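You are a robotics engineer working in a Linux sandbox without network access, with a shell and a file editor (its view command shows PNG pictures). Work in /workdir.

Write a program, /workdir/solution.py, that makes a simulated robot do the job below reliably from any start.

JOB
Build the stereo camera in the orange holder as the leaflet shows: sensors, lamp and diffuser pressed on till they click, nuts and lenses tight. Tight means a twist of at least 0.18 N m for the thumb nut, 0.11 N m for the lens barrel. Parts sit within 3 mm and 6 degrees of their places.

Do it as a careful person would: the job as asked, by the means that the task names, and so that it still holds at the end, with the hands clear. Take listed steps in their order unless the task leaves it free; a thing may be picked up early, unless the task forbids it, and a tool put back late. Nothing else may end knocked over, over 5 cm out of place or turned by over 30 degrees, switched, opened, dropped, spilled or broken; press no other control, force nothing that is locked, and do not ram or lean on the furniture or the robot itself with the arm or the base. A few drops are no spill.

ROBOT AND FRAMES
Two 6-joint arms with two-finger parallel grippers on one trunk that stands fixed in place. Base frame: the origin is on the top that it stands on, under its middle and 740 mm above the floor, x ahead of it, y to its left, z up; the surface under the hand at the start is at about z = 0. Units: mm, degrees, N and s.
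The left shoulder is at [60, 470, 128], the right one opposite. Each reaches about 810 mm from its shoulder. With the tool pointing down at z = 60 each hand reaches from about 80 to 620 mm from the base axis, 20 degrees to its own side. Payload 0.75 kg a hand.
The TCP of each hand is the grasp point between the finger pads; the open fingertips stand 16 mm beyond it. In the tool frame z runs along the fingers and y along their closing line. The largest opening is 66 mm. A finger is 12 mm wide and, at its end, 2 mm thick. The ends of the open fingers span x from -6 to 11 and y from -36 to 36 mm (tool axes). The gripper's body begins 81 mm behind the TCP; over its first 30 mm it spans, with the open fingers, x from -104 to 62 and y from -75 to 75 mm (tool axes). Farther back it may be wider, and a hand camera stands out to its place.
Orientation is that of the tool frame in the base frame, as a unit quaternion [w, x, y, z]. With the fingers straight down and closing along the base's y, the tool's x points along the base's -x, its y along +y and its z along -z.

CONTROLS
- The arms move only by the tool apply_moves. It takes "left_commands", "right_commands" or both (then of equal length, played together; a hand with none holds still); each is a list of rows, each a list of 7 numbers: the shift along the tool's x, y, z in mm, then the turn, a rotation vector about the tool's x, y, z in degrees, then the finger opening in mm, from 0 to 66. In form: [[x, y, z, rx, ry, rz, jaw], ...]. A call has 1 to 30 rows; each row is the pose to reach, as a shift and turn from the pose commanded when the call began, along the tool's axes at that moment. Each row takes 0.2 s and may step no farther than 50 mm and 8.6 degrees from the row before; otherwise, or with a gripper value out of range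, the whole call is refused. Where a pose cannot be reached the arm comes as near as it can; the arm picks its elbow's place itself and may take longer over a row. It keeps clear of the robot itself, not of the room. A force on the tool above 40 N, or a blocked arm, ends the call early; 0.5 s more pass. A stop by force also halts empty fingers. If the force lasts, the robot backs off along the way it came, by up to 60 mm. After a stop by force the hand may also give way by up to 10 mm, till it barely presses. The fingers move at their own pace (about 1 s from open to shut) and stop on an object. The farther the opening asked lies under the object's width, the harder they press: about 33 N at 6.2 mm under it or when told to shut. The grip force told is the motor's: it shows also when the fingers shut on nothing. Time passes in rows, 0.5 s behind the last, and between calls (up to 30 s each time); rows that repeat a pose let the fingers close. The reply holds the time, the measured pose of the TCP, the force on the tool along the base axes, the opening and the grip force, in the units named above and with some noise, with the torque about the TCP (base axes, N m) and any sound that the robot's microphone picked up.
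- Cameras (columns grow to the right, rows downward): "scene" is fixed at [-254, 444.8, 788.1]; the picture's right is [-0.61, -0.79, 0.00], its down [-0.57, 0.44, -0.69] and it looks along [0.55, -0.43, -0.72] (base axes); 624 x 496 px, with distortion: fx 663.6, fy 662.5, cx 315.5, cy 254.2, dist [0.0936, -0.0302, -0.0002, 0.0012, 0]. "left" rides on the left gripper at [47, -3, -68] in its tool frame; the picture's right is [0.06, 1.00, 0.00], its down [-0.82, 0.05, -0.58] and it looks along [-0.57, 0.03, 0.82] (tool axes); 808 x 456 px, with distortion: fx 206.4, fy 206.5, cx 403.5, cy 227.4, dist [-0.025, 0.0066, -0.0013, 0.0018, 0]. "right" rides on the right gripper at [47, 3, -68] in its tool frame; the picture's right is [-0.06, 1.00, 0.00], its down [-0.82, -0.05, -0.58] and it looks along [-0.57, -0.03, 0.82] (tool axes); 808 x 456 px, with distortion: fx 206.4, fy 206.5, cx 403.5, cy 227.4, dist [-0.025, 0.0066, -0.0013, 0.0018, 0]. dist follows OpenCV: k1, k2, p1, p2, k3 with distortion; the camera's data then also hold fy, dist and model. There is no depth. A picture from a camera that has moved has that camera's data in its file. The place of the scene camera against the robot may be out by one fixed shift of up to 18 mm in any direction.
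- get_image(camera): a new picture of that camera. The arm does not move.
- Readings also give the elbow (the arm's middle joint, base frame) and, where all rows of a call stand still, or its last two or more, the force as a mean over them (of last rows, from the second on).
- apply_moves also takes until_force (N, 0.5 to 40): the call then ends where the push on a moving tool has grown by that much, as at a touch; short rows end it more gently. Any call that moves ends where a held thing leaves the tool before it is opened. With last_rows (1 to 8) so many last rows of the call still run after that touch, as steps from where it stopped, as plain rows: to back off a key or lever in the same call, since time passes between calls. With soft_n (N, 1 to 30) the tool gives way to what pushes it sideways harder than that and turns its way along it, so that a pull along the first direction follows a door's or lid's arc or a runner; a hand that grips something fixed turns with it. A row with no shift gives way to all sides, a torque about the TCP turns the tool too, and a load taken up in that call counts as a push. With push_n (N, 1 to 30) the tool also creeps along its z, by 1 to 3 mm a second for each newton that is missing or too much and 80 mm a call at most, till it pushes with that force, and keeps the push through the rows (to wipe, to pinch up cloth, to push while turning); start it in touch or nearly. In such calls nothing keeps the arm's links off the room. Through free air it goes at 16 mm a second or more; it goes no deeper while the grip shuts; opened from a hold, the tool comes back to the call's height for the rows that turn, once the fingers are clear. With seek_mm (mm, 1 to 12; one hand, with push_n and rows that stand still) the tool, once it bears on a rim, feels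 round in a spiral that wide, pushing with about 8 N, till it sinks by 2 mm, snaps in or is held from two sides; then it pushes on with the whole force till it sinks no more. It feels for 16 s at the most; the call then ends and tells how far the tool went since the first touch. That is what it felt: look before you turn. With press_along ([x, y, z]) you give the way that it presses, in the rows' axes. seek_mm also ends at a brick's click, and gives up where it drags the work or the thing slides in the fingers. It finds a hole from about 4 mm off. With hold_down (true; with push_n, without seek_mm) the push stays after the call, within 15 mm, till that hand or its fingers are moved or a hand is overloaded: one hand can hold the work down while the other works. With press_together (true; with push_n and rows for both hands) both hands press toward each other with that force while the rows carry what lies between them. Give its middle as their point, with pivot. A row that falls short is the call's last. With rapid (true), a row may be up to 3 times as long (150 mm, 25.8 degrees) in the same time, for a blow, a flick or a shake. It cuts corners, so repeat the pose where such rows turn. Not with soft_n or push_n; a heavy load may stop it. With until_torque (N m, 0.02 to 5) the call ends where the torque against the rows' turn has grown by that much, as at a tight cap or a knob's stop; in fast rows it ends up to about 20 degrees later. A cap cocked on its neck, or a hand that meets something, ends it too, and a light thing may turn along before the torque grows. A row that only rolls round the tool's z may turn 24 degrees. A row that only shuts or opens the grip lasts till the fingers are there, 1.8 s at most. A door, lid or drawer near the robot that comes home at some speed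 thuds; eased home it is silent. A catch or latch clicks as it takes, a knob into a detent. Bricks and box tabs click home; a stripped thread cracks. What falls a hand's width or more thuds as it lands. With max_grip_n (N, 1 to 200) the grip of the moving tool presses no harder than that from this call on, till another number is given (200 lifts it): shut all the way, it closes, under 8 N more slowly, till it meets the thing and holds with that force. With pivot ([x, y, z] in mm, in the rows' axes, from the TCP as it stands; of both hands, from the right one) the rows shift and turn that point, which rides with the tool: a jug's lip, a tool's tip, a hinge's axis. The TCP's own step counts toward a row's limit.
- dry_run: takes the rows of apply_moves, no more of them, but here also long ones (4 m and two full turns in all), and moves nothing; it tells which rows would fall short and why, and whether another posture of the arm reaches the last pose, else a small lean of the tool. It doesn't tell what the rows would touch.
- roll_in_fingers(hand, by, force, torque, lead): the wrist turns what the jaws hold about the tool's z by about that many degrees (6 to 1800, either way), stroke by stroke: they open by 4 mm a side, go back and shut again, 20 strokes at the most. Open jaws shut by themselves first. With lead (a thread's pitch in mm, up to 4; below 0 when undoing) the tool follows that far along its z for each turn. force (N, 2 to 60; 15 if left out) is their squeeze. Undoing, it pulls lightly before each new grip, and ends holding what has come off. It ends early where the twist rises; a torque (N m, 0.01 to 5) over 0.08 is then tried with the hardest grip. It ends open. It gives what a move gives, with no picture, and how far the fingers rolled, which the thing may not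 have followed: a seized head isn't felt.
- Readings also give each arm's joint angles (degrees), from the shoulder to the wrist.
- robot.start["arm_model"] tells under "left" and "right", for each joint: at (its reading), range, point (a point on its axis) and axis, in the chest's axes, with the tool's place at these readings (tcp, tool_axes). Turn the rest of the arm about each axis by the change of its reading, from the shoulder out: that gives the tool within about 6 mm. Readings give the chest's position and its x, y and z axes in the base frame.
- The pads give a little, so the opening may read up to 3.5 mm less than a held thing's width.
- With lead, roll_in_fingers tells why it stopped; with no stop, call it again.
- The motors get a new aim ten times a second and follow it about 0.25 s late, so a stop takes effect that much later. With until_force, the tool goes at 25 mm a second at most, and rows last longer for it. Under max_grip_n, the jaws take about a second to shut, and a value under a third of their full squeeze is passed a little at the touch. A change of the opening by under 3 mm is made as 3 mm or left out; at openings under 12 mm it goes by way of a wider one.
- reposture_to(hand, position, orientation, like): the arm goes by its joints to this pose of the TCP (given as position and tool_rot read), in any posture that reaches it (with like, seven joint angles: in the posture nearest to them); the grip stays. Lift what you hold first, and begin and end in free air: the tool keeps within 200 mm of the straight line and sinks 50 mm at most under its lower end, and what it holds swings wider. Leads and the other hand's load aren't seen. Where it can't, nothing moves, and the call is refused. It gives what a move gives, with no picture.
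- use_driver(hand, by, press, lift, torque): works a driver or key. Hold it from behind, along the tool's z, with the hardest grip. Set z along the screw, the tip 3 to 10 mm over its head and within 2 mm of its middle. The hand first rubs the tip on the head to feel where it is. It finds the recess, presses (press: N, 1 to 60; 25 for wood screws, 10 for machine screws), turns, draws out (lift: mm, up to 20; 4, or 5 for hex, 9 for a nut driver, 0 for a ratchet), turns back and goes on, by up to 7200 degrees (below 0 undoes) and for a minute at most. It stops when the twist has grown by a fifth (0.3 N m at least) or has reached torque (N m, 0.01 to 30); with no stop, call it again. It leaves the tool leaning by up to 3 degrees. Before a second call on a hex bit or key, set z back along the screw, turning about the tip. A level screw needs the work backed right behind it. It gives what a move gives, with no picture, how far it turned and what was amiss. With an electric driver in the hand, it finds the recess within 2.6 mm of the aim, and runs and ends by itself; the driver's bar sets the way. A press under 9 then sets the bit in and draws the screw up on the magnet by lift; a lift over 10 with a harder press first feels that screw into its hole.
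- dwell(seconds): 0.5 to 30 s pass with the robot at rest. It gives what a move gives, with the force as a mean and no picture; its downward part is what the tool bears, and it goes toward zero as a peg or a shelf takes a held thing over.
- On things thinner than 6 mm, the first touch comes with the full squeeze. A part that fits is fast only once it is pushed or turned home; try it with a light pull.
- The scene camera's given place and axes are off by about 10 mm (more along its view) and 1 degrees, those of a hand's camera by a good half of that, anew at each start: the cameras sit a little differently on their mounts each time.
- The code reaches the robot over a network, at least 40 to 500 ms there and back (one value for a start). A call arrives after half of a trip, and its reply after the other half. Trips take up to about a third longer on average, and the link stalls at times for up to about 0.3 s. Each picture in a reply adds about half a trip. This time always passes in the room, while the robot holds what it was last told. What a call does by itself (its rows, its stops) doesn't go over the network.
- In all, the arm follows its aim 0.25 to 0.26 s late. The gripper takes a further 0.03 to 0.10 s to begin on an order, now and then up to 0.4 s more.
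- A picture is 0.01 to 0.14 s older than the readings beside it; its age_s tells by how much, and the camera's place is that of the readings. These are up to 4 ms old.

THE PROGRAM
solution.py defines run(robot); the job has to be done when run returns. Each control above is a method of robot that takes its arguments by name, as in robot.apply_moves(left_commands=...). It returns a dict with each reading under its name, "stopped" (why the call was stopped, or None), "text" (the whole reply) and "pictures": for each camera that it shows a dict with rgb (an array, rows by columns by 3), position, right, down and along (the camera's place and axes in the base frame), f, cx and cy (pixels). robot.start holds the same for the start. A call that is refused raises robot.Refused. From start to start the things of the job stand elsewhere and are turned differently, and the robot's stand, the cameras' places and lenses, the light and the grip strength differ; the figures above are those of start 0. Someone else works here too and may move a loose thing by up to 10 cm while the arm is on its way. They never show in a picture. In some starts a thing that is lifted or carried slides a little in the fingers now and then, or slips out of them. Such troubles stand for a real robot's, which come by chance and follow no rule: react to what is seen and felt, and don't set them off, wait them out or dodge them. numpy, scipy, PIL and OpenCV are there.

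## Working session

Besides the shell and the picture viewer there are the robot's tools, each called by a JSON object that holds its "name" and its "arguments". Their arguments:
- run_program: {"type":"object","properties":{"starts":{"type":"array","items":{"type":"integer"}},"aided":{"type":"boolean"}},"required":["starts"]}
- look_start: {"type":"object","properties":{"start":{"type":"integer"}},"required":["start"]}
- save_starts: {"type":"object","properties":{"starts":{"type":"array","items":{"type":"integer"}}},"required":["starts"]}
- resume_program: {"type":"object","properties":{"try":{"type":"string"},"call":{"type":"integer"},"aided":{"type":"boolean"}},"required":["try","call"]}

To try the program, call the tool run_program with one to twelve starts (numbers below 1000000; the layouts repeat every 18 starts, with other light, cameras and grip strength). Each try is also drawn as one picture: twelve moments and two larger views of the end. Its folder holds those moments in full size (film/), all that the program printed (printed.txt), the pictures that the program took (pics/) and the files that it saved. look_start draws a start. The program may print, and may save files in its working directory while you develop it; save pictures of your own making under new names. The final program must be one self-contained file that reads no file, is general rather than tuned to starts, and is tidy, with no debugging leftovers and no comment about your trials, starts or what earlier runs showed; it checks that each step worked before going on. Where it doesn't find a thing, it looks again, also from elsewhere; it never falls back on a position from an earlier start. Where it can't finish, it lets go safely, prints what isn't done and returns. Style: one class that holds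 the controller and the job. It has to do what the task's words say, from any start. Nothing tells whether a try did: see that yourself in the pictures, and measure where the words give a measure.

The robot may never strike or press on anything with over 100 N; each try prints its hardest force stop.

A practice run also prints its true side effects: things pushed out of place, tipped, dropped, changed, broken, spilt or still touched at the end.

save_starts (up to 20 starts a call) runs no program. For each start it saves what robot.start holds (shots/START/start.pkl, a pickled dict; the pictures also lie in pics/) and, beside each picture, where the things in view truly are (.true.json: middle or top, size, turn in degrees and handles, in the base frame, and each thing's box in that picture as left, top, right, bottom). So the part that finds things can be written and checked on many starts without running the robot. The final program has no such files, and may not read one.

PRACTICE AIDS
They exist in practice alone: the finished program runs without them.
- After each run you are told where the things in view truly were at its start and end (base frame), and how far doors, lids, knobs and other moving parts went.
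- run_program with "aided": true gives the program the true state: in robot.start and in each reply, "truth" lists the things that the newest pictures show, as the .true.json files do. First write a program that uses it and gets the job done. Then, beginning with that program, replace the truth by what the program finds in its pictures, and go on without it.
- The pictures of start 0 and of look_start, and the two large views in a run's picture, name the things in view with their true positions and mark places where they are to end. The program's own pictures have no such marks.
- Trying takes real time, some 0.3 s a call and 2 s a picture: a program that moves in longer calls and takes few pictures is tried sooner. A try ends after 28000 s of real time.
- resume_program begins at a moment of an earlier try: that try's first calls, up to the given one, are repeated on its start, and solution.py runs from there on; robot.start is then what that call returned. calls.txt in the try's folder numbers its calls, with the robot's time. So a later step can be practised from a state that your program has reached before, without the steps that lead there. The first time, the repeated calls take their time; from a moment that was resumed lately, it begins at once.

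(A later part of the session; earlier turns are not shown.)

```bash
cd /workdir; cat src/a_geometry.py src/b_shapes.py src/c_vision.py
```

```text
"""Builds the stereo camera in the orange holder, in the order of the leaflet.

Units are mm, degrees, N and s. Poses are 4 x 4 matrices; a part's frame lies in the middle of its
underside, with x along its length.
"""
import itertools
from collections import namedtuple
from types import SimpleNamespace

import cv2
import numpy as np
from numpy.linalg import inv, norm
from scipy.linalg import block_diag
from scipy.spatial import ConvexHull
from scipy.spatial.transform import Rotation

RAD = np.pi / 180
HANDS = ("left", "right")


# ---------------------------------------------------------------------------------------- geometry

def turn(vector):
    """Rotation matrix of a rotation vector."""
    return cv2.Rodrigues(np.array(vector, float) * RAD)[0]


def turn_vector(rotation):
    return Rotation.from_matrix(rotation).as_rotvec(degrees=True)


def frame(rotation=np.eye(3), place=(0, 0, 0)):
    pose = np.eye(4)
    pose[:3, :3], pose[:3, 3] = rotation, place
    return pose


def as_pose(six):
    """Pose of a shift followed by a rotation vector."""
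    return frame(turn(six[3:]), six[:3])


def as_six(pose):
    return np.r_[pose[:3, 3], turn_vector(pose[:3, :3])]


def upright(x=0.0, y=0.0, z=0.0, yaw=0.0):
    return as_pose([x, y, z, 0, 0, yaw])


def leaning(angle):
    """The turn that leans what is upright toward x."""
    return as_pose([0, 0, 0, 0, angle, 0])


def pointing_down(x=0.0, y=0.0, z=0.0, yaw=0.0):
    """Tool pose with the fingers down and the camera looking along the yaw."""
    return upright(x, y, z, yaw) @ np.diag([-1.0, 1, -1, 1])


def raised(pose, height):
    return upright(z=height) @ pose


def mapped(pose, points):
    return points @ pose[:3, :3].T + pose[:3, 3]


def pose_gap(goal, pose):
    """Shift and turn from the pose to the goal, along the outer frame's axes."""
    return np.r_[goal[:3, 3] - pose[:3, 3], turn_vector(goal[:3, :3] @ pose[:3, :3].T)]


def between(first, second, share):
    gap = pose_gap(second, first) * share
    return frame(turn(gap[3:]) @ first[:3, :3], first[:3, 3] + gap[:3])


def yaw_of(pose):
    return np.arctan2(-pose[0, 1], pose[1, 1]) / RAD


def bearing(vector):
    return np.arctan2(vector[1], vector[0]) / RAD


def tilt_of(pose):
    return np.arccos(np.clip(pose[2, 2], -1, 1)) / RAD


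def wrapped(angle, period=360.0):
    return (angle + period / 2) % period - period / 2


def nearest_rotation(matrix):
    left, _, right = np.linalg.svd(matrix)
    return left @ right


# -------------------------------------------------------------------------------------- kinematics

LEAST_BEND = 21

Chain = namedtuple("Chain", "used axes points zero limits tool")


def make_chain(model, chest):
    """The six moving joints of an arm model, in the base frame."""
    used = [j for j, (low, high) in enumerate(model["range"]) if high > low]
    axes = np.array(model["axis"], float)[used]
    tool = frame(nearest_rotation(np.array(model["tool_axes"]).T), np.array(model["tcp"]) + chest)
    return Chain(used, axes / norm(axes, axis=1)[:, None], np.array(model["point"])[used] + chest,
                 np.array(model["at"])[used], np.array(model["range"])[used], tool)


def forward(chain, joints):
    """Tool pose, and how it shifts and turns with each joint."""
    pose, axes, points = np.eye(4), [], []
    for axis, point, angle in zip(chain.axes, chain.points, joints - chain.zero):
        axes.append(pose[:3, :3] @ axis)
        points.append(mapped(pose, point))
        rotation = turn(axis * angle)
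        pose = pose @ frame(rotation, point - rotation @ point)
    pose = pose @ chain.tool
    return pose, np.hstack([np.cross(axes, pose[:3, 3] - points) * RAD, axes]).T


def inverse(chain, goal, joints):
    """Joint angles near the given ones that reach the goal, or None."""
    joints = np.array(joints, float)
    for _ in range(25):
        pose, jacobian = forward(chain, joints)
        gap = pose_gap(goal, pose)
        if np.abs(gap).max() < 2e-3:
            return joints
        step = np.linalg.solve(jacobian.T @ jacobian + 1e-4 * np.eye(6), jacobian.T @ gap)
        joints += step * min(1, 25 / np.abs(step).max())
        joints[2] = max(joints[2], 15)
    return None


def reach(chain, goal):
    """Joint angles within the limits that reach the goal with elbow and wrist bent, or None."""
    foot, joints = chain.points[0], chain.zero.copy()
    swing = wrapped(bearing(goal[:3, 3] - foot) - bearing(chain.tool[:3, 3] - foot))
    joints[0] += swing * chain.axes[0, 2]
    joints[5] = wrapped(joints[5] + (yaw_of(goal) - yaw_of(chain.tool) - swing) * chain.axes[5, 2])
    joints = inverse(chain, goal, joints)
    if joints is None or min(joints[2], joints[4]) < LEAST_BEND:
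        return None
    return joints if np.all((joints > chain.limits[:, 0] + 6) & (joints < chain.limits[:, 1] - 6)) else None


def radius_of(chain, pose):
    return norm((pose[:3, 3] - chain.points[0])[:2])


def shoulder_room(chain, joints):
    """How far the gripper's flanks and the wrist are from meeting the arm's own shoulder."""
    pose = forward(chain, joints)[0]
    flanks = mapped(pose, np.array([[0, 33, -60], [0, -33, -60], [-10, 0, -230]]))
    return norm((flanks - chain.points[0])[:, :2], axis=1).min() - (163 if pose[2, 3] < 110 else 90)


def droop(chain, joints):
    """How far the arm's weight turns each joint beyond its command."""
    return np.array([0, 0.0034 * (radius_of(chain, forward(chain, joints)[0]) - 65), 0.35, 0, 0, 0])


def stickiness(chain, joints):
    """How far each joint trails its command for friction."""
    return np.array([0.14, 0.2 + 0.002 * radius_of(chain, forward(chain, joints)[0]), 0.44, 0.25, 0.25, 0.25])


def read_joints(chain, reply, hand):
    """Joint angles that agree best with both the read angles and the read pose of the tool."""
    joints = np.array(reply[hand + "_joint angles"], float)[chain.used]
    w, x, y, z = reply[hand + "_tool_rot"]
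    pose, jacobian = forward(chain, joints)
    gap = pose_gap(frame(Rotation.from_quat([x, y, z, w]).as_matrix(), reply[hand + "_position"]), pose)
    weighted = jacobian.T * [0.3, 0.3, 0.3, 1, 1, 1]
    return joints + np.linalg.solve(weighted @ jacobian + np.eye(6), weighted @ gap)


def joint_path(chain, corners):
    """Joint angles for each row of a way through the corners, slow near each of them."""
    path = []
    for start, end in zip(corners, corners[1:]):
        shift = norm(pose_gap(forward(chain, end)[0], forward(chain, start)[0])[:3])
        roll = abs(end[5] - start[5]) + abs(end[0] - start[0])
        if max(shift, roll) > 1:
            count = int(max(shift / 30, roll / 6.5)) + 2
            shares = np.arange(1, count + 1) / count
            path += [start + (end - start) * (share - np.sin(2 * np.pi * share) / 20) for share in shares]
    return path or [corners[-1]]


def in_rows(start, aims):
    """The commanded poses, with more between them where a step would be too long for one row."""
    rows = []
    for last, aim in zip([start, *aims], aims):
        gap = pose_gap(aim, last)
        count = int(max(norm(gap[:3]) / 48, norm(gap[3:]) / 8.3)) + 1
        rows += [between(last, aim, k / count) for k in range(1, count + 1)]
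    return rows


def clearance(obstacles, points):
    """A lower bound on the distance from the points to convex obstacles, each given by its face planes."""
    return min((points @ planes[:, :3].T + planes[:, 3]).max(1).min() for planes in obstacles)


# ------------------------------------------------------------------------------------------ shapes

# Mixes of red, green, blue and greyness that are high on a surface and low on what lies around it.
ORANGE, BLUE, GREEN = (0.7, -0.2, -0.5, 0), (0, -0.7, 0.7, 0), (-0.25, 0.75, -0.5, 0)
BRASS, RED, SILVER = (0.4, 0.3, -0.58, 0), (0.5, -0.9, 0.2, 0), (0.1, 0, 0, 1)
DARK, WHITE, ANY = (-0.3, -0.4, -0.3, 0), (0.6, 0, 0.4, 0), (0, 0, 0, 0)

Solid = namedtuple("Solid", "middle reach planes starts ends sides colour")
Kind = namedtuple("Kind", "name size period hues solids")


def unlike(colour):
    return tuple(-share for share in colour)


def solid(corners, colour):
    """Convex hull of the corners. Without a colour it only hides what lies behind it."""
    hull = ConvexHull(corners)
    edges = [(*np.delete(hull.simplices[face], k), face, other)
             for face in range(len(hull.simplices)) for k, other in enumerate(hull.neighbors[face])
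             if face < other and hull.equations[face, :3] @ hull.equations[other, :3] < 0.9999]
    edges, middle = np.array(edges), corners.mean(0)
    return Solid(middle, norm(corners - middle, axis=1).max(), np.unique(hull.equations.round(4), axis=0),
                 corners[edges[:, 0]], corners[edges[:, 1]], hull.equations[edges[:, 2:]], colour)


def block(length, width, low, high, colour=None, x=0.0, y=0.0, rounding=0.0):
    signs = np.array(list(itertools.product((-1, 1), repeat=3)), float)
    half = np.array([length, width, high - low]) / 2 - rounding
    ways = np.vstack([np.eye(3), (1 - np.eye(3)) / np.sqrt(2)])
    corners = np.vstack([signs * (half + rounding * way) for way in ways])
    return solid(np.unique(corners, axis=0) + [x, y, (low + high) / 2], colour)


def turned(profile, colour=None, x=0.0, y=0.0):
    """Round solid with the given radii at the given heights."""
    count = 28 if max(profile)[0] > 6 else 14
    angles = np.arange(count) * 2 * np.pi / count
    ring = np.c_[np.cos(angles), np.sin(angles), np.zeros(count)] / np.cos(np.pi / count)
    return solid(np.vstack([ring * radius + [x, y, z] for radius, z in profile]), colour)


def rod(radius, low, high, colour=None, x=0.0, y=0.0):
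    return turned([(radius, low), (radius, high)], colour, x, y)


def disc(radius, z, colour, x=0.0, y=0.0):
    return rod(radius, z, z + 0.01, colour, x, y)


ENDS = (-1, 1)
STUD_X, OPTIC_X = 82.0, 36.0

HOLDER = Kind("holder", (250, 90, 8), 180, ("orange",), [
    block(250, 90, 0, 7.6, ORANGE, rounding=1.2),
    *[block(6, 44, 8, 17, x=99 * a) for a in ENDS],
    *[block(30, 6, 8, 17, x=75 * a, y=31 * b) for a in ENDS for b in ENDS],
    *[rod(4.1, 8, 8.6, unlike(ORANGE), 115.2 * a, 35.1 * b) for a in ENDS for b in ENDS]])
HOUSING = Kind("housing", (190, 54, 12), 180, ("pale", "grey"), [
    block(190, 54, 10, 12, SILVER), block(190, 54, 0, 3),
    *[block(6, 34, 3, 16, ANY, OPTIC_X * a) for a in ENDS], *[rod(5.8, 3, 16, ANY, STUD_X * a) for a in ENDS],
    *[turned([(2.1, 17), (2.1, 46), (1.4, 47)], ANY, STUD_X * a) for a in ENDS]])
BOARD = Kind("board", (180, 44, 2), 180, ("green",), [
    block(180, 44, 0, 1.6, GREEN), block(24, 24, 1.6, 14.6, DARK),
    *[disc(2.9, 1.6, unlike(GREEN), STUD_X * a) for a in ENDS],
    *[block(9.8, 9.8, 1.6, 5.6, WHITE, OPTIC_X * a) for a in ENDS]])
SENSOR = Kind("sensor", (22, 22, 13), 90, ("red",), [
    block(21.2, 21.2, 0, 13, RED), block(11, 11, 13, 13.01, unlike(RED))])
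COVER = Kind("cover", (190, 54, 23), 180, ("blue",), [
    block(190, 54, 0, 23.2, BLUE), block(190, 54, 23.19, 23.2, BLUE), rod(3.8, 23.2, 28.8, unlike(BLUE)),
    *[rod(8, 23.2, 28.2, unlike(BLUE), OPTIC_X * a) for a in ENDS],
    *[disc(4.8, 28.2, DARK, OPTIC_X * a) for a in ENDS],
    *[disc(2.7, 23.2, (0, -0.3, -0.7, 0), STUD_X * a) for a in ENDS]])
NUT = Kind("nut", (25, 25, 12), None, ("yellow", "gleaming"), [
    rod(12.2, 0, 11.8, ANY), disc(12.3, 11.8, BRASS), disc(2.8, 11.8, (-0.7, -0.3, 0, 0))])
LENS = Kind("lens", (27, 27, 28), None, ("dark",), [
    rod(13.5, 11.1, 28, DARK), rod(12, 0, 11.1, DARK), disc(9.3, 28, (-0.5, -0.5, 0, 0))])
LAMP = Kind("lamp", (18, 18, 20), None, ("yellow", "gleaming"), [
    rod(8.8, 0, 16, BRASS), turned([(5.3, 16), (5.3, 19), (4.1, 21.3)], (0, 0, 0.3, 0.6))])
DIFFUSER = Kind("diffuser", (18, 18, 16), None, ("white", "pale"), [
    turned([(9.2, 0), (9.2, 9.6), (8.4, 12), (6.9, 14.5), (3.4, 16)], SILVER)])
LEAFLET = Kind("leaflet", (420, 193, 265), 360, ("pale",), [
    solid(np.array([[x, y, z] for x in (-212, 212) for y, z in ((-2, 0), (195, 0), (195, 268))], float), None)])

# Sharp edges of a finger, with y counted from its pad: start, end, and the way along y that leads off it.
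FINGER_EDGES = [((8.97, 2.38, 13.5), (16.37, 19.15, -24.0), 1),
                ((6.5, -0.14, 15.92), (0.51, -0.14, 15.98), -1),
                ((-2.48, 0.14, 13.28), (-24.35, 6.28, -46.56), -1)]
FINGER_HULL = np.array([[8.5, -0.2, 16], [8.5, 1.3, 16], [-1.5, -0.2, 16], [16.5, 19.5, -24], [17, 1, -30],
                        [22, 30, -36], [22, 34, -55], [-26, 6.8, -52], [-30, 8, -66], [-30, 40, -66],
                        [10, 40, -66]])
# A finger's cross-sections: z, least and greatest x, thickness.
FINGER_SECTIONS = [(16, -2, 9, 2), (4, -6, 11, 7), (-9, -11, 14, 13), (-22, -16, 17, 19), (-34, -20, 20, 26), (-50, -26, 22, 33),
                   (-66, -30, 22, 40)]
TIP = 16.0
PAD_X = 3.0

# The robot's mast and the feet of its arms.
FIXTURES = [rod(62, 0, 900), *[rod(108, 0, 60, x=60, y=470 * a) for a in ENDS]]


# The tilts at which a part comes to lie when it falls over.
TIPPINGS = dict(housing=(90, 127), sensor=(90, 180), cover=(90,), nut=(90,), lens=(90, 180), lamp=(90,),
                diffuser=(90, 117, 180))

# What there is to see of a part that has fallen over. The housing mirrors the table, but for its upper wall.
LYING_SOLIDS = dict(
    housing=[block(187, 0.4, 0, 14, SILVER, y=26.8), block(187, 53.6, 0, 12, y=-0.2),
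             *[rod(2.1, 17, 45, ANY, STUD_X * a) for a in ENDS]],
    nut=[*NUT.solids, rod(12.25, -0.05, 11.85, (0, 0, -1, 0)), disc(2.8, -0.1, (-0.7, -0.3, 0, 0))],
    lens=[*LENS.solids, disc(12.3, 8.1, ANY), disc(12.3, 10, ANY), disc(8.6, -0.05, DARK)],
    diffuser=[*DIFFUSER.solids, disc(5.6, -0.05, DARK)])

# The end of a part (1 the top, -1 the underside, 0 neither) whose middle stands out from the rest, in
# what colour, and by how much at least.
MARKS = dict(sensor=(1, unlike(RED), 35), lens=(1, BLUE, 7), lamp=(1, (0, 0, 1, 0), 20), nut=(0, (0, 0, 1, 0), 20),
             diffuser=(-1, DARK, 15))


def is_long(kind):
    return kind.size[0] > kind.size[1]


def resting(kind, attitude):
    """The pose, turned like the attitude, in which a part touches the table with its middle over the origin."""
    pose = frame(attitude[:3, :3]) @ upright(z=-kind.size[2] / 2)
    return raised(pose, -min(mapped(pose, piece.starts)[:, 2].min() for piece in kind.solids))


def lying(kind, tilt):
    """The pose in which a part rests with its top leaning toward x by the tilt. A long one lies on its long side."""
    return resting(kind, leaning(tilt) @ upright(yaw=90 * (is_long(kind) and tilt > 0)))


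def ground_of(kind, pose):
    """The frame, on what bears it, in which a part at the pose is lying."""
    return pose @ inv(lying(kind, tipping_of(pose)))


def tipping_of(pose):
    """The tilt of a part that has fallen over, and 0 for one that stands."""
    return tilt_of(pose) if tilt_of(pose) > 45 else 0.0


def is_on_edge(kind, pose):
    return is_long(kind) and tipping_of(pose) > 0
< truncated lines 359-444 >
...5)
    if table.sum() < 2000:
        return np.ones(3, np.float32)
    return TABLE_COLOUR / np.median(picture["rgb"][table], axis=0).astype(np.float32)


def make_view(picture, gains, mount, width):
    rgb = cv2.GaussianBlur(picture["rgb"].astype(np.float32) * gains, (0, 0), 0.6)
    focal = np.array([picture["f"], picture.get("fy", picture["f"])])
    centre = np.array([picture["cx"], picture["cy"]])
    covered = np.zeros(rgb.shape[:2], np.uint8)
    for side in ENDS:
        finger = mapped(inv(mount), (FINGER_HULL + [0, width / 2, 0]) * [1, side, 1])
        pixels = finger[:, :2] / np.maximum(finger[:, 2:], 3) * focal + centre
        cv2.fillConvexPoly(covered, cv2.convexHull(pixels.round().astype(np.int32)), 1)
    covered[[0, -1]] = covered[:, [0, -1]] = 1
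    return View(rgb, focal, centre, np.array(picture.get("dist", np.zeros(5)), float),
                cv2.dilate(covered, np.ones((7, 7), np.uint8)))


def project(view, points):
    x, y = np.moveaxis(np.clip(points[..., :2] / np.maximum(points[..., 2:], 1e-3), -3, 3), -1, 0)
    k1, k2, p1, p2, k3 = view.distortion
    square = x * x + y * y
    swell = 1 + square * (k1 + square * (k2 + square * k3))
    return np.stack([x * swell + 2 * p1 * x * y + p2 * (square + 2 * x * x),
                     y * swell + 2 * p2 * x * y + p1 * (square + 2 * y * y)], -1) * view.focal + view.centre


def sample(image, pixels, method=cv2.INTER_CUBIC):
    return cv2.remap(image, pixels.astype(np.float32), None, method, borderMode=cv2.BORDER_REPLICATE)


def in_sight(view, pixels):
    columns, rows = np.moveaxis(np.clip(pixels.round(), 0, np.array(view.covered.shape[::-1]) - 1).astype(int), -1, 0)
    return view.covered[rows, columns] == 0


def edge_slopes(view, points, normals):
    """Pixels that an outline goes outward for each millimetre that a point moves in the camera's frame."""
    return normals / norm(normals[:, :2], axis=1, keepdims=True) * view.focal[0] / points[:, 2:]


def find_edges(view, points, normals, colours, reach):
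    """Searches across an outline for the edge that shows it; gives its distance in pixels and its contrast."""
    across = normals[:, :2] / norm(normals[:, :2], axis=1, keepdims=True)
    span = np.ceil(np.max(reach)) + 1.5
    steps = np.arange(-span, span + 0.1, 0.5)
    lines = sample(view.rgb, project(view, points)[:, None] + across[:, None] * steps[:, None])
    lines = np.dstack([lines, -150 * np.ptp(lines, axis=2) / (np.abs(lines).max(2) + 20)])
    falls = lines[:, :-2] - lines[:, 2:]
    falls = np.where(colours.any(1)[:, None], (falls * colours[:, None]).sum(2), norm(falls[..., :3], axis=2) / 1.7)
    before, at, after, steps = falls[:, :-2], falls[:, 1:-1], falls[:, 2:], steps[2:-2]
    off = np.abs(steps) / np.reshape(reach, (-1, 1))
    merit = np.where((at >= before) & (at > after) & (off <= 1.1), at, 0) * np.exp(-0.7 * off ** 2)
    best = np.arange(len(points)), merit.argmax(1)
    bend = np.minimum(before[best] - 2 * at[best] + after[best], -1e-6)
    distance = steps[best[1]] + np.clip(0.25 * (before[best] - after[best]) / bend, -0.5, 0.5)
    return distance, np.where(merit[best] > 0, at[best], 0)


def edge_rates(points, slopes):
    """Pixels that an outline moves for each shift and turn about the frame's origin."""
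    return np.hstack([slopes, np.cross(points, slopes) * RAD])


def trust(misfit, scale):
    return 1 / (1 + 0.5 * (misfit / scale) ** 2) ** 2 / scale ** 2


def fit_mount(views, width, given):
    """The camera's true pose on the hand, from the edges of the open fingers in views with unlike backgrounds."""
    points, normals = finger_outline(width, given)
    darkness = sum(cv2.GaussianBlur(np.clip((110 - view.rgb.max(2)) / 40, 0, 1), (0, 0), 1.5) for view in views)
    shifts = np.mgrid[-18:18.1:1.5, -18:18.1:1.5, -27:27.1:3].reshape(3, -1).T
    pixels = project(views[0], points[None] - shifts[:, None])
    across = normals[:, :2] / norm(normals[:, :2], axis=1, keepdims=True)
    contrast = (sample(darkness, pixels - 3 * across) - sample(darkness, pixels + 3 * across)).mean(1)
    error = np.r_[shifts[contrast.argmax()], 0, 0, 0]
    firmness = np.diag(1 / np.array([8, 8, 15, 0.6, 0.6, 0.6]) ** 2)
    for reach in (10, 8, 6, 4, 3, 2, 2):
        matrix, pull = firmness.copy(), -firmness @ error
        points, normals = finger_outline(width, given @ as_pose(error))
        for view in views:
            distance, strength = find_edges(view, points, normals, np.tile(DARK, (len(points), 1)), reach)
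            rates = -edge_rates(points, edge_slopes(view, points, normals))
            weight = trust(distance, max(0.4, reach / 3)) * (strength > 10) / len(views)
            matrix += rates.T @ (rates * weight[:, None])
            pull += rates.T @ (weight * distance)
        error += np.linalg.solve(matrix, pull)
    return given @ as_pose(error)


def colour_classes(rgb):
    hue, saturation, value = cv2.split(cv2.cvtColor(np.maximum(rgb, 0) / 255, cv2.COLOR_RGB2HSV))

    def band(low, high, least):
        return ((hue - low) % 360 < high - low) & (saturation > least) & (value > 0.16)

    table = band(152, 198, 0.13) & (saturation < 0.5) & (value > 0.22)
    grey = ~table & (saturation < 0.17)
    yellow = band(34, 75, 0.22)
    return dict(table=table, red=band(-20, 13, 0.35), orange=band(13, 34, 0.35), yellow=yellow,
                gleaming=yellow | (grey | band(20, 90, 0.1)) & (value > 0.78),
                green=band(75, 150, 0.16), blue=band(203, 240, 0.35) & (value > 0.25),
                dark=~table & (value < 0.4) | (grey | band(200, 260, 0.1)) & (value < 0.62),
                grey=grey & (value > 0.15), pale=grey & (value > 0.42), white=grey & (value > 0.62))


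def chart_of(view, camera):
    """The view's colours laid out on the table, with one cell for each millimetre."""
    eye = camera[:3, 3]
    half = int(min(MAP_HALF, 1.5 * eye[2]))
    offsets = np.mgrid[-half:half + 1, -half:half + 1].T.astype(np.float32)
    points = np.dstack([offsets, np.full(offsets.shape[:2], MAP_LEVEL - eye[2])]) @ camera[:3, :3]
    pixels = project(view, points)
    seen = in_sight(view, pixels) & (points[..., 2] > 20) & (norm(offsets, axis=2) < half)
    rgb = sample(view.rgb, pixels, cv2.INTER_LINEAR)
    return Chart(eye[:2] - half, eye, seen, rgb, {hue: cells & seen for hue, cells in colour_classes(rgb).items()})


def on_chart(chart, points):
    rays = points - chart.eye
    return chart.eye[:2] + rays[:, :2] * (MAP_LEVEL - chart.eye[2]) / rays[:, 2:] - chart.corner


def shadow(chart, kind, pose):
    """Outline of a thing's main body on a chart."""
    body = visible_solids(kind, pose)[:2 if kind is LENS or kind is HOUSING and not tipping_of(pose) else 1]
    corners = np.vstack([ends for piece in body for ends in (piece.starts, piece.ends)])
    return cv2.convexHull(on_chart(chart, mapped(pose, corners)).astype(np.float32))[:, 0]


def centroid(polygon):
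    moments = cv2.moments(polygon)
    return np.array([moments["m10"], moments["m01"]]) / moments["m00"]


def mark_agrees(chart, kind, pose, body):
    """Whether the end that a part turns to the camera looks as it should beside the colour of its body."""
    marked, colour, least = MARKS[kind.name]
    eye = mapped(inv(pose), chart.eye)
    end = np.sign(eye[2])
    middle = on_chart(chart, mapped(pose, np.array([[0, 0, kind.size[2] * (end > 0)]])))[0]
    contrast = np.median((cv2.getRectSubPix(chart.rgb, (4, 4), tuple(middle)) - body) @ colour[:3])
    return abs(eye[2]) < 0.4 * norm(eye) or (contrast > least) == (end == marked)


def match(chart, kind, pose, patch, marked):
    """How well a thing at the pose, with the table around it, explains a patch of its colour."""
    corners = shadow(chart, kind, pose).round().astype(np.int32)
    both = np.vstack([corners, patch])
    low, high = np.maximum(both.min(0) - 10, 0), both.max(0) + 11
    window = np.s_[low[1]:high[1], low[0]:high[0]]
    seen = chart.seen[window]
    expected, shown = (cv2.fillPoly(np.zeros(seen.shape, np.uint8), [polygon - low], 1) for polygon in (corners, patch))
    around = (cv2.dilate(expected, np.ones((17, 17))) > cv2.dilate(expected, np.ones((7, 7)))) & seen
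    overlap = (expected & shown & seen).sum() / max(((expected | shown) & seen).sum(), 1)
    clear = chart.classes["table"][window][around].sum() / max(around.sum(), 1)
    share = min((expected & seen).sum() / cv2.contourArea(corners), 1)
    score = overlap * min(0.25 + clear, 1) * min(share / (0.6 if is_long(kind) else 0.9), 1)
    if marked and not mark_agrees(chart, kind, pose, np.median(chart.rgb[window][shown > 0], axis=0)):
        score *= 0.7
    return Sighting(score * (0.93 if tipping_of(pose) else 1), share, pose)


def is_bare(chart, kind, pose):
    """Whether the chart shows nothing but table where a thing should stand."""
    corners = shadow(chart, kind, pose).round().astype(np.int32)
    expected = cv2.fillPoly(np.zeros(chart.seen.shape, np.uint8), [corners], 1) > 0
    return (expected & chart.classes["table"]).sum() > 0.8 * cv2.contourArea(corners)


def patches(chart, kind):
    """Convex outlines of the patches that have a thing's colour and roughly its size."""
    for hue, least in itertools.product(kind.hues, (11, 5) if kind is HOUSING else (3,)):
        cells = cv2.morphologyEx(chart.classes[hue].astype(np.uint8), cv2.MORPH_CLOSE, np.ones((3, 3)))
        cells = cv2.morphologyEx(cells, cv2.MORPH_OPEN, np.ones((least, least)))
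        for contour in cv2.findContours(cells, cv2.RETR_LIST, cv2.CHAIN_APPROX_SIMPLE)[0]:
            patch = cv2.convexHull(contour)[:, 0]
            if (0.15 if is_long(kind) else 0.3) < cv2.contourArea(patch) / np.prod(kind.size[:2]) < 3:
                yield patch


def sightings(chart, kind, upset=False):
    """Poses in which the chart shows a thing of this kind on the table, the best first.

    The thing is taken to stand, unless it may have been upset.
    """
    tilts, found = TIPPINGS.get(kind.name, ()) if upset else (), []
    marked = kind.name in MARKS and (upset or "yellow" in kind.hues)
    yaws = (90, 270) if is_long(kind) else range(0, 360, 30 if kind.period else 15)
    for patch in patches(chart, kind):
        middle, sides, angle = cv2.minAreaRect(patch)
        middle = np.array(middle) if is_long(kind) else centroid(patch)
        start = upright(*(middle + chart.corner), 0, angle + 90 * (sides[1] > sides[0]))
        poses = [start, *(start @ upright(yaw=yaw) @ lying(kind, tilt) for tilt in tilts for yaw in (yaws if tilt < 180 else [0]))]
        for pose in poses + poses:
            pose[:2, 3] += middle - centroid(shadow(chart, kind, pose))
        slack = max(kind.size[0] - max(sides), 0) / 2
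        poses += [pose @ upright(slack * end) for pose in poses for end in ENDS if is_long(kind)]
        found += [match(chart, kind, pose, patch, marked) for pose in poses]
    return sorted((sighting for sighting in found if sighting.score > 0.5), key=lambda sighting: -sighting.score)


def silhouette(view, camera, kind, others):
    """An image that is 1 where a view has the colour of a kind, unless another part is known there, and else -1.

    It is 0 behind the fingers.
    """
    classes = colour_classes(view.rgb)
    shown = np.any([classes[hue] for hue in kind.hues], 0) & (classes["blue"] == (kind is COVER))
    image = np.where(shown, 1, -1).astype(np.float32)
    for other, pose in others:
        rim = mapped(inv(camera) @ pose @ upright(z=other.size[2] / 2), rim_points(other, 2))
        cv2.fillConvexPoly(image, cv2.convexHull(project(view, rim).round().astype(np.int32)), -1)
    return cv2.GaussianBlur(image * (view.covered == 0), (0, 0), 1)


def fit_silhouettes(shots, kind, rest, holder, deck):
    """How well, and in what pose, a part that lies about as in the rest best fills its silhouettes and no more.

    The best of many trials over the holder breed the next ones, ever closer. None may sink into the
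    assembly, whose top is at the height of the deck.
    """
    random, span = np.random.default_rng(0), np.array([120, 80, 35, 40, 40, 180] if is_long(kind) else [120, 50, 35, 5, 5, 180])
    points = np.vstack([rim_points(kind, -1), rim_points(kind, 3)]) @ rest[:3, :3].T
    trials = random.uniform(-span, span, (15000, 6)) + [0, 0, 45, 0, 0, 0]
    for spread in (8, 6, 4, 3, 2, 1.5, 1, 0.7, 0):
        turns = Rotation.from_euler("xyz", trials[:, 3:], degrees=True).as_matrix()
        spots = points @ turns.transpose(0, 2, 1) + trials[:, None, :3]
        floor = deck * np.all(np.abs(trials[:, :2]) < np.array(HOUSING.size[:2]) / 2, axis=1)
        scores = -0.1 * np.maximum(floor + min(kind.size) / 2 - 2 - trials[:, 2], 0) - 0.15 * norm(trials[:, 3:5] / span[3], axis=1)
        for view, camera, image in shots:
            inner, outer = np.hsplit(sample(image, project(view, mapped(inv(camera) @ holder, spots)), cv2.INTER_LINEAR), 2)
            scores += (inner - outer).mean(1) / len(shots)
        best = np.argsort(-scores)[:100]
        pose = holder @ frame(turns[best[0]] @ rest[:3, :3], trials[best[0], :3]) @ upright(z=-kind.size[2] / 2)
        trials = np.repeat(trials[best], 20, 0) + spread * random.uniform(-1, 1, (2000, 6))
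    return scores.max(), pose


def table_bounds(charts):
    """Least and greatest x and y of the table, as far as the charts show it."""
    inner = [cv2.erode(chart.classes["table"].astype(np.uint8), np.ones((21, 21))) for chart in charts]
    spots = np.vstack([[0, 0], *(np.argwhere(cells.T) + chart.corner for cells, chart in zip(inner, charts))])
    return spots.min(0) - 10, spots.max(0) + 10


def find_leaflet(charts):
    """Pose of the leaflet's lower edge, with y toward its back: a pale strip that ends on the table."""
    step, corner = 4.0, np.array([200.0, -600.0])
    grid = np.mgrid[:170, :300].T * step + corner
    pale, table = (sum(cv2.remap(chart.classes[hue].astype(np.float32), (grid - chart.corner).astype(np.float32),
                                 None, cv2.INTER_NEAREST) for chart in charts) for hue in ("pale", "table"))
    paleness = ((pale - table) / (pale + table + 0.2)).astype(np.float32)
    best = (0.0, None)
    for yaw in range(-135, -44, 2):
        x, y = np.moveaxis((np.mgrid[-64:65, -64:65].T * step) @ turn([0, 0, yaw])[:2, :2], -1, 0)
        beyond, line = np.abs(x) - LEAFLET.size[0] / 2, (y > 1) & (y < 13)
        zones = [(line & (beyond < 0), 1), (line & (beyond < 0) & (beyond > -25), 1),
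                 ((y < -1) & (y > -16) & (beyond < 0), -1), (line & (beyond > 4) & (beyond < 35), -1)]
        merit = np.prod([0.5 + 0.5 * sign * cv2.filter2D(paleness, -1, (zone / zone.sum()).astype(np.float32),
                                                         borderType=cv2.BORDER_CONSTANT) for zone, sign in zones], 0)
        spot = np.unravel_index(merit.argmax(), merit.shape)
        if merit[spot] > best[0]:
            best = merit[spot], upright(*grid[spot], 0, yaw)
    return Sighting(best[0], 1.0, best[1])
```

```bash
cd /workdir; ./build.sh dev/wrap.py dev/exp32.py; cat src/d_estimate.py src/e_motion.py
```

```text
# ----------------------------------------------------------------------------------------- the job

# Standard deviations: of an arm's joint zeros and foot, of what these leave unexplained at the tool,
# of the camera's mount, and of a part that stands or is held.
ARM_DOUBT = [1, 1.5, 1.5, 2.5, 2, 2.5, 6, 6, 3]
SWAY_DOUBT = np.array([0.25, 0.25, 0.25, 0.12, 0.12, 0.08])
LOOSE_SWAY = np.array([2.5, 2.5, 2.5, 0.6, 0.6, 0.6])
MOUNT_DOUBT = [0.2, 0.2, 0.3, 0.15, 0.15, 0.1]
STANDING_DOUBT = [40, 40, 0.01, 0.01, 0.01, 25]
PERCHED_DOUBT = [2, 2, 2, 5, 5, 10]
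HELD_DOUBT = np.array([1.5, 0.5, 1.0, 0.7, 0.7, 1.5])
PUSHED_DOUBT = np.array([0.3, 0.05, 1.2, 0.2, 1.2, 0.1])
SLID_DOUBT = np.array([1.5, 0.5, 3, 1, 4, 1.5])
RELEASED_DOUBT = np.array([1.5, 1.5, 1.5, 1, 1, 2])
SEATED_DOUBT = np.array([0.5, 0.5, 0.15, 0.1, 0.1, 0.4])
THREAD_DOUBT = np.array([0.25, 0.25, 0.8, 0.5, 0.5, 0.01])
PLAY = dict(housing=[0.7, 0.7, 0.15, 0.1, 0.1, 0.35], board=[0.5, 0.5, 0.15, 0.1, 0.1, 0.25],
            cover=[0.4, 0.4, 0.15, 0.1, 0.1, 0.2])

STIFFNESS = np.array([2.6, 2.6, 2.6, 1, 1, 1]) * 1000
SINKING = np.array([0, 1, 1, 0, -1, 0])
WIGGLE = 1.5
MOST_SLIDE = 6.5
CLEAR_HEIGHT = 115.0
LEAST_SUPPORT = 0.55

# Places (x, y toward the arm's own side, z, yaw toward that side) from which a hand looks over the table.
OVERVIEW = [(50, 240, 250, 0), (250, 230, 250, 0), (440, 300, 230, 0)]
SECOND_LOOKS = [(470, 440, 210, 20), (270, 450, 210, 0), (300, 90, 210, -30), (170, 120, 210, -70), (20, 290, 210, -80),
                (400, 220, 220, -60), (330, 330, 210, 80)]
PARKING = (230, 400, 190, 0)

# How far behind and beside a place the hand goes to see it from several sides.
ROUND_LOOKS = [(15, 110), (110, 0), (15, -110), (15, 0)]

# How a part is held: the fingertips' height over the part's support, its width there, the yaws and leans
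# of the tool, the place along the part, and how much wider than the part the fingers open. Spare grips only
# serve to move a part that is hard to get at.
Grip = namedtuple("Grip", "tips width yaws leans x gap", defaults=((0,), 0, 14))
ALL_ROUND = range(0, 180, 15)
LEANS = (0, 8, -8, 15, -15, 22, -22, 30, -30)
MOST_LEAN = 40
GRIPS = dict(housing=Grip(3.2, 54, (0,)), board=Grip(4.5, 24, (90,)), sensor=Grip(3.5, 21.5, (0, 90)),
             cover=Grip(6, 54, (0,)), nut=Grip(3.2, 24.5, ALL_ROUND), lens=Grip(13, 27, ALL_ROUND),
             lamp=Grip(4, 17.5, ALL_ROUND), diffuser=Grip(3.2, 18, ALL_ROUND))
SPARE_GRIPS = dict(housing=[Grip(6, 6, (90,), LEANS, OPTIC_X * a) for a in ENDS],
                   cover=[Grip(24.5, 16, ALL_ROUND, LEANS, OPTIC_X * a) for a in ENDS])

# The leaflet's steps: what goes on what, where, from what height over its seat it is guided, at what
# height its catch or thread begins, and the twist in N m that makes it tight.
Step = namedtuple("Step", "kind onto places height entry fixing catch twist", defaults=(0, 0))
STEPS = [Step(HOUSING, HOLDER, (0,), 8, 9, "lay"),
         Step(BOARD, HOUSING, (0,), 16, 31, "lay"),
         Step(SENSOR, BOARD, (OPTIC_X, -OPTIC_X), 1.6, 4, "click", 1.2),
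         Step(COVER, HOUSING, (0,), 14.3, 32.7, "lay"),
         Step(NUT, COVER, (STUD_X, -STUD_X), 23.2, 9.5, "screw", 4.6, 0.18),
         Step(LENS, COVER, (OPTIC_X, -OPTIC_X), 23.2, 5, "screw", 2.5, 0.11),
         Step(LAMP, COVER, (0,), 23.2, 5.6, "click", 2.4),
         Step(DIFFUSER, LAMP, (0,), 16, 5, "click", 1.5)]
PITCH = 0.8
STROKE = 150.0
ATTEMPTS = 14

SEARCH = [(0, 0), (0, 0), (0.9, 0), (-0.9, 0), (0, 0.9), (0, -0.9), (1.6, 0), (-1.6, 0)]

Fit = namedtuple("Fit", "state doubt support points overall")
Job = namedtuple("Job", "arm part carrier seat step")


class CameraBuilder:
    """Controls both arms and does the job.

    Arms, cameras and parts are nodes of one tree: each has a carrier (None for the table), a base
    pose on it, and a slot in one vector of small corrections that the hand cameras' pictures refine.
    """

    def __init__(self, robot):
        self.robot = robot
        self.state, self.doubt = np.zeros(0), np.zeros((0, 0))
        self.arms = [self.make_arm(hand) for hand in HANDS]
        self.holder = self.make_node(HOLDER)
        self.parts = [self.make_node(kind) for kind in
                      (HOUSING, BOARD, SENSOR, SENSOR, COVER, NUT, NUT, LENS, LENS, LAMP, DIFFUSER)]
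        self.leaflet = self.make_node(LEAFLET)
        self.table = self.fallen = None
        self.decoys, self.upset, self.faults, self.clicks, self.misses = [], set(), [], 0, 0
        self.note(robot.start)

    # ------------------------------------------------------------------------- where things are

    def make_node(self, kind=None, carrier=None, base=None, doubt=STANDING_DOUBT):
        slot = np.arange(len(doubt)) + len(self.state)
        self.state = np.r_[self.state, np.zeros(len(doubt))]
        self.doubt = block_diag(self.doubt, np.diag(np.square(doubt)))
        return SimpleNamespace(kind=kind, carrier=carrier, base=base, slot=slot, chain=None, score=0.0)

    def make_arm(self, hand):
        start = self.robot.start
        arm = self.make_node(doubt=ARM_DOUBT)
        arm.hand, arm.gains = hand, colour_gains(start["pictures"][hand])
        arm.chain = make_chain(start["arm_model"][hand], np.array(start["chest position"]))
        arm.joints = read_joints(arm.chain, start, hand)
        arm.aim = arm.looked_from = forward(arm.chain, arm.joints)[0]
        arm.bias, arm.drag, arm.adrift, arm.oriented, arm.grip = np.zeros(6), np.zeros(6), True, False, None
        arm.jaw = arm.width = min(start[hand + "_width"], 66.0)
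        arm.tool = self.make_node(None, arm, np.eye(4), SWAY_DOUBT)
        arm.camera = self.make_node(None, arm.tool, inv(arm.aim) @ camera_pose(start["pictures"][hand]), MOUNT_DOUBT)
        return arm

    def attach(self, node, carrier, base, doubt):
        """Forgets where a node was and takes it to be at the base pose on its carrier."""
        node.carrier, node.base = carrier, base
        self.state[node.slot] = 0
        self.doubt[node.slot] = self.doubt[:, node.slot] = 0
        self.doubt[node.slot, node.slot] = np.square(doubt)

    def loosen(self, part, doubt):
        """Adds to the doubt about a part, along its carrier's axes."""
        along = block_diag(part.base[:3, :3], part.base[:3, :3])
        self.doubt[np.ix_(part.slot, part.slot)] += along.T @ np.diag(np.square(doubt)) @ along

    def put_on(self, part, carrier, base, doubt):
        """Like attach, with the doubt given along the carrier's axes."""
        self.attach(part, carrier, base, np.full(6, 0.01))
        self.loosen(part, doubt)

    def fade(self, node, kept, doubt):
        """Keeps only a share of what was learnt about a node, whose doubt returns toward the given one."""
        self.state[node.slot] *= kept
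        self.doubt[node.slot] *= kept
        self.doubt[:, node.slot] *= kept
        self.doubt[node.slot, node.slot] += (1 - kept ** 2) * np.square(doubt)

    def stir(self):
        """Allows for a touch having shifted the built parts within their play, and a held one in the fingers."""
        for part in self.parts:
            if self.is_built(part) and part.kind.name in PLAY:
                self.fade(part, 0.65, PLAY[part.kind.name])
            elif self.hand_of(part):
                self.loosen(part, PUSHED_DOUBT)

    def locate(self, node, state):
        """A node's pose in the base frame, and how it shifts and turns with each correction."""
        if node is None:
            return np.eye(4), np.zeros((6, len(state)))
        error = state[node.slot]
        outer, rates = self.locate(node.carrier, state)
        if node.chain:
            pose, rates[:, node.slot[:6]] = forward(node.chain, node.joints + error[:6])
            rates[:3, node.slot[6:]] = np.eye(3)
            return upright(*error[6:]) @ pose, rates
        pose = outer @ node.base @ as_pose(error)
        rates[:3] += np.cross(rates[3:].T, pose[:3, 3] - outer[:3, 3]).T * RAD
        rates[:3, node.slot[:3]] = rates[3:, node.slot[3:]] = (outer @ node.base)[:3, :3]
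        return pose, rates

    def pose(self, node):
        return self.locate(node, self.state)[0]

    def picture(self, arm):
        """A new view from the arm's camera. The sway known from the last one fades with the way since."""
        picture = self.robot.get_image(camera=arm.hand)["pictures"][arm.hand]
        here = forward(arm.chain, arm.joints)[0]
        way, arm.looked_from = pose_gap(here, arm.looked_from), here
        self.fade(arm.tool, 0.9 * np.exp(-norm(way / [200, 200, 200, 60, 60, 60])), SWAY_DOUBT)
        return make_view(picture, arm.gains, arm.camera.base, arm.width)

    def measure(self, arm, view, nodes, state, doubt, reach):
        """Finds the edges of the nodes' solids in a view, near where the state puts them."""
        camera, camera_rates = self.locate(arm.camera, state)
        located = [self.locate(node, state) for node in nodes]
        pieces = [(k, piece, inv(camera) @ located[k][0]) for k, node in enumerate(nodes)
                  for piece in visible_solids(node.kind, located[k][0])]
        drawn = [(k, piece, *outline(piece, pose)) for k, piece, pose in pieces
                 if piece.colour and (piece.colour != ANY or reach <= 3)]
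        points, normals = (np.vstack([entry[column] for entry in drawn]) for column in (2, 3))
        group = np.repeat(np.arange(len(drawn)), [len(entry[2]) for entry in drawn])
        shown = (points[:, 2] > 15) & (np.abs(points[:, 0]) < 2.1 * points[:, 2]) & in_sight(view, project(view, points))
        shown &= points @ camera[2, :3] < -0.4 * norm(points, axis=1)
        for _, piece, pose in pieces:
            shown[shown] = ~hidden_by(piece, pose, points[shown])
        points, normals, group = points[shown], normals[shown], group[shown]
        if len(points) == 0:
            return None
        owner = np.array([entry[0] for entry in drawn])[group]
        spots, slopes = mapped(camera, points), edge_slopes(view, points, normals) @ camera[:3, :3].T
        rates = -edge_rates(spots - camera[:3, 3], slopes) @ camera_rates
        for k, (pose, own_rates) in enumerate(located):
            rates[owner == k] += edge_rates(spots[owner == k] - pose[:3, 3], slopes[owner == k]) @ own_rates
        reach = np.clip(1.5 + 4 * np.sqrt((rates @ doubt * rates).sum(1)), 2, reach)
        colours = np.array([entry[1].colour for entry in drawn], np.float32)[group]
        scale = view.focal[0] / points[:, 2]
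        sizes = np.array([entry[1].reach for entry in drawn])[group] * scale
        distance, strength = find_edges(view, points, normals, colours, np.clip(0.8 * sizes, 2, reach))
        return SimpleNamespace(points=points, owner=owner, group=group, rates=rates, reach=reach,
                               distance=distance, sharp=strength > 5, blur=0.3 + 0.12 * scale)

    def fit(self, arm, view, nodes, state, doubt):
        """Refines all corrections from a view, starting at the given state; nothing is kept yet.

        Each solid counts as a few measurements only, and may look a little larger or smaller than it is.
        The support of a node is the share of its visible outline that lies on an edge.
        """
        count, firmness = len(state), inv(doubt)
        for reach in (26, 18, 12, 8, 5, 3, 2, 2):
            edges = self.measure(arm, view, nodes, state, doubt, reach)
            if edges is None:
                return Fit(self.state, doubt, np.zeros(len(nodes)), np.zeros(len(nodes)), 0.0)
            _, group, sizes = np.unique(edges.group, return_inverse=True, return_counts=True)
            rates = np.hstack([edges.rates, np.eye(len(sizes))[group]])
            prior = block_diag(firmness, np.eye(len(sizes)) / 0.3 ** 2)
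            pull = np.r_[firmness @ (self.state - state), np.zeros(len(sizes))]
            share, step = edges.sharp * np.minimum(0.6, 10 / sizes)[group], np.zeros(len(prior))
            for _ in range(4):
                weight = share * trust(edges.distance - rates @ step, np.maximum(edges.blur, (edges.reach - 1) / 2.5))
                matrix = prior + rates.T @ (rates * weight[:, None])
                step = np.linalg.solve(matrix, pull + rates.T @ (weight * edges.distance))
            state = state + step[:count]
        on_edge = edges.sharp & (np.abs(edges.distance - edges.rates @ step[:count]) < 2.6 * edges.blur)
        points, doubt = np.bincount(edges.owner, None, len(nodes)), inv(matrix)[:count, :count]
        support = np.bincount(edges.owner, on_edge, len(nodes)) / np.maximum(points, 12)
        return Fit(state, (doubt + doubt.T) / 2, support, points, on_edge.sum() / max(len(on_edge), 12))

    # ---------------------------------------------------------------------------- moving an arm

    def note(self, reply):
        self.reply = reply
        self.clicks += "snap" in str(reply.get("heard"))
        for arm in self.arms:
            arm.joints = read_joints(arm.chain, reply, arm.hand)
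            arm.width = reply[arm.hand + "_width"]

    def call(self, control, **arguments):
        self.note(getattr(self.robot, control)(**arguments))
        return self.reply

    def joints_for(self, arm, pose):
        """Joint readings at which the tool truly has the pose, or None if it is out of reach."""
        error = self.state[arm.slot]
        joints = reach(arm.chain, upright(*-error[6:]) @ pose @ inv(as_pose(self.state[arm.tool.slot])))
        return None if joints is None else joints - error[:6]

    def pose_at(self, arm, joints):
        error = self.state[arm.slot]
        return upright(*error[6:]) @ forward(arm.chain, joints + error[:6])[0] @ as_pose(self.state[arm.tool.slot])

    def send(self, arm, aims, **options):
        """Plays commanded tool poses, one a row. Tells whether all of them were played.

        A stop puts the command about where the arm stands.
        """
        for first in range(0, len(aims), 30):
            batch = aims[first:first + 30]
            rows = [[*map(float, as_six(inv(arm.aim) @ aim)), float(arm.jaw)] for aim in batch]
            reply = self.call("apply_moves", **{arm.hand + "_commands": rows}, **options)
            arm.aim = batch[-1]
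            if reply["stopped"] or any("out of reach" in key for key in reply):
                arm.aim, arm.adrift = forward(arm.chain, arm.joints)[0], True
                return False
        return True

    def aim_for(self, arm, joints):
        return forward(arm.chain, joints - droop(arm.chain, joints) + arm.bias)[0]

    def regain_aim(self, arm):
        """Commands the pose that the arm stands in outright, so that the command is known again."""
        aim = self.aim_for(arm, arm.joints)
        x, y, z, w = map(float, Rotation.from_matrix(aim[:3, :3]).as_quat())
        like = np.zeros(7)
        like[arm.chain.used] = arm.joints
        try:
            self.call("reposture_to", hand=arm.hand, position=aim[:3, 3].tolist(), orientation=[w, x, y, z],
                      like=like.tolist())
        except self.robot.Refused:
            return
        arm.aim, arm.adrift = aim, False

    def follow(self, arm, path):
        """Moves through joint angles, one set a row, leading each moving joint by its friction.

        Each move corrects the joints' offsets and frictions by a share of what they missed.
        """
        path = np.array(path)
        ways = np.diff(path, axis=0, prepend=[arm.joints])
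        ways = np.sign(ways) * (np.abs(ways).sum(0) > 0.08)
        led = [joints + (stickiness(arm.chain, joints) + arm.drag) * way for joints, way in zip(path, ways)]
        if not self.send(arm, in_rows(arm.aim, [self.aim_for(arm, joints) for joints in [*led, led[-1], led[-1], path[-1]]])):
            return False
        missed = 0.1 * np.clip(path[-1] - arm.joints, -0.25, 0.25)
        arm.bias = np.clip(arm.bias + missed * np.abs(ways[-1]), -0.5, 0.5)
        arm.drag = np.clip(arm.drag + missed * ways[-1], -0.15, 0.2)
        return True

    def glide(self, arm, pose, pace):
        """Moves the tool along a straight line, by about the pace in each row."""
        start = self.pose(arm.tool)
        count = int(norm(pose_gap(pose, start) / [1, 1, 1, 0.4, 0.4, 0.4]) / pace) + 2
        path = [self.joints_for(arm, between(start, pose, k / count)) for k in range(1, count + 1)]
        path = list(itertools.takewhile(lambda joints: joints is not None, path))
        return bool(path) and self.follow(arm, path) and len(path) == count

    def nudge(self, arm, pose, across=0.6, up=1.0, yaw=0.6, tries=4):
        """Brings the tool to a pose close by, within the given tolerances. Tells whether it got there.

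        A joint that has stayed short of its goal is sent that much beyond it.
        """
        goal, beyond = self.joints_for(arm, pose), np.zeros(6)
        for attempt in range(tries + 1):
            gap, start = pose_gap(pose, self.pose(arm.tool)), arm.joints
            if norm(gap[:2]) < across and abs(gap[2]) < up and abs(gap[5]) < yaw:
                return True
            if goal is None or attempt == tries or not self.follow(arm, [(start + goal) / 2, goal + beyond]):
                return False
            short = goal - arm.joints
            beyond = np.where(short * (goal - start) > 0, beyond + np.clip(0.7 * short, -0.3, 0.3), 0)
        return False

    def bearing_down(self, arm, joints, force):
        """The command under which the arm, held at the joint angles, pushes straight down with the force."""
        return self.aim_for(arm, joints - forward(arm.chain, joints)[1][2] / RAD * force / STIFFNESS)

    def obstacles(self, ignored=()):
        """Face planes, in the base frame, of all that the hand has to keep clear of. A wall backs the table."""
        planes = [np.array([[-1, 0, 0, self.table[1][0]]]), *(piece.planes for piece in FIXTURES)]
        for node in [self.leaflet, self.holder, *self.parts]:
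            if node.base is not None and not self.hand_of(node) and not any(node is other for other in ignored):
                into = inv(self.pose(node))
                planes += [piece.planes @ into for piece in node.kind.solids if piece.reach > 9]
        return planes

    def hand_of(self, part):
        return next((arm for arm in self.arms if part.carrier is arm.tool), None)

    def held_by(self, arm):
        return next((part for part in self.parts if part.carrier is arm.tool), None)

    def hull_of(self, arm):
        """Points on the hand and on the underside of what it holds, in the tool's frame."""
        part, points = self.held_by(arm), hand_points(arm.jaw if arm.jaw > 0 else arm.width)
        if part is None:
            return points
        length, width, _ = part.kind.size
        underside = [[x, side * width / 2, 0] for x in np.linspace(-length / 2, length / 2, 7) for side in ENDS]
        return np.vstack([points, mapped(inv(self.pose(arm.tool)) @ self.pose(part), np.array(underside))])

    def within_reach(self, arm, pose, radius=600.0):
        """The pose, drawn toward the shoulder to the given radius and as far as it takes to reach it."""
        pose, foot = pose.copy(), arm.chain.points[0, :2]
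        way = pose[:2, 3] - foot
        for distance in np.arange(min(radius, norm(way)), 0, -10):
            pose[:2, 3] = foot + way * distance / norm(way)
            if self.joints_for(arm, pose) is not None:
                return pose
        return None

    def above(self, arm, pose, height):
        """The pose raised toward the height, as far as the arm reaches."""
        poses = (raised(pose, rise) for rise in np.arange(height - pose[2, 3], 0, -8))
        return next((higher for higher in poses if self.joints_for(arm, higher) is not None), pose)

    def routes(self, arm, goal):
        """Ways to the goal as joint angles at their corners: up, across and down, ever more roundabout."""
        start = self.pose(arm.tool)
        low = max(CLEAR_HEIGHT, min(start[2, 3], goal[2, 3]))
        if norm(pose_gap(goal, start)[[0, 1, 5]]) < 30:
            yield [self.joints_for(arm, goal)]
        for height, radius in ((low, 600), (low, 420), (low + 50, 320), (low + 100, 240)):
            ends = [self.above(arm, pose, height) for pose in (start, goal)]
            inner = [self.within_reach(arm, raised(pose, max(height - pose[2, 3], 0)), radius) for pose in ends]
            corners = [self.joints_for(arm, pose) for pose in (ends[0], *inner, ends[1], goal) if pose is not None]
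            yield [joints for joints in corners if joints is not None]

    def travel(self, arm, goal):
        """Takes the hand to a pose by the first way that keeps clear of everything."""
        if self.joints_for(arm, goal) is None:
            return False
        if arm.adrift:
            self.regain_aim(arm)
        obstacles, hull, best = self.obstacles(), self.hull_of(arm), (-np.inf, None)
        wanted = min(20, *(clearance(obstacles, mapped(pose, hull)) - 2 for pose in (self.pose(arm.tool), goal)))
        for corners in self.routes(arm, goal):
            path = joint_path(arm.chain, [arm.joints, *corners])
            room = clearance(obstacles, np.vstack([mapped(self.pose_at(arm, joints), hull) for joints in path]))
            if room > best[0]:
                best = room, path
            if room >= wanted:
                break
        return self.follow(arm, best[1])

    def set_jaw(self, arm, opening):
        arm.jaw = opening
        self.send(arm, [arm.aim])
```

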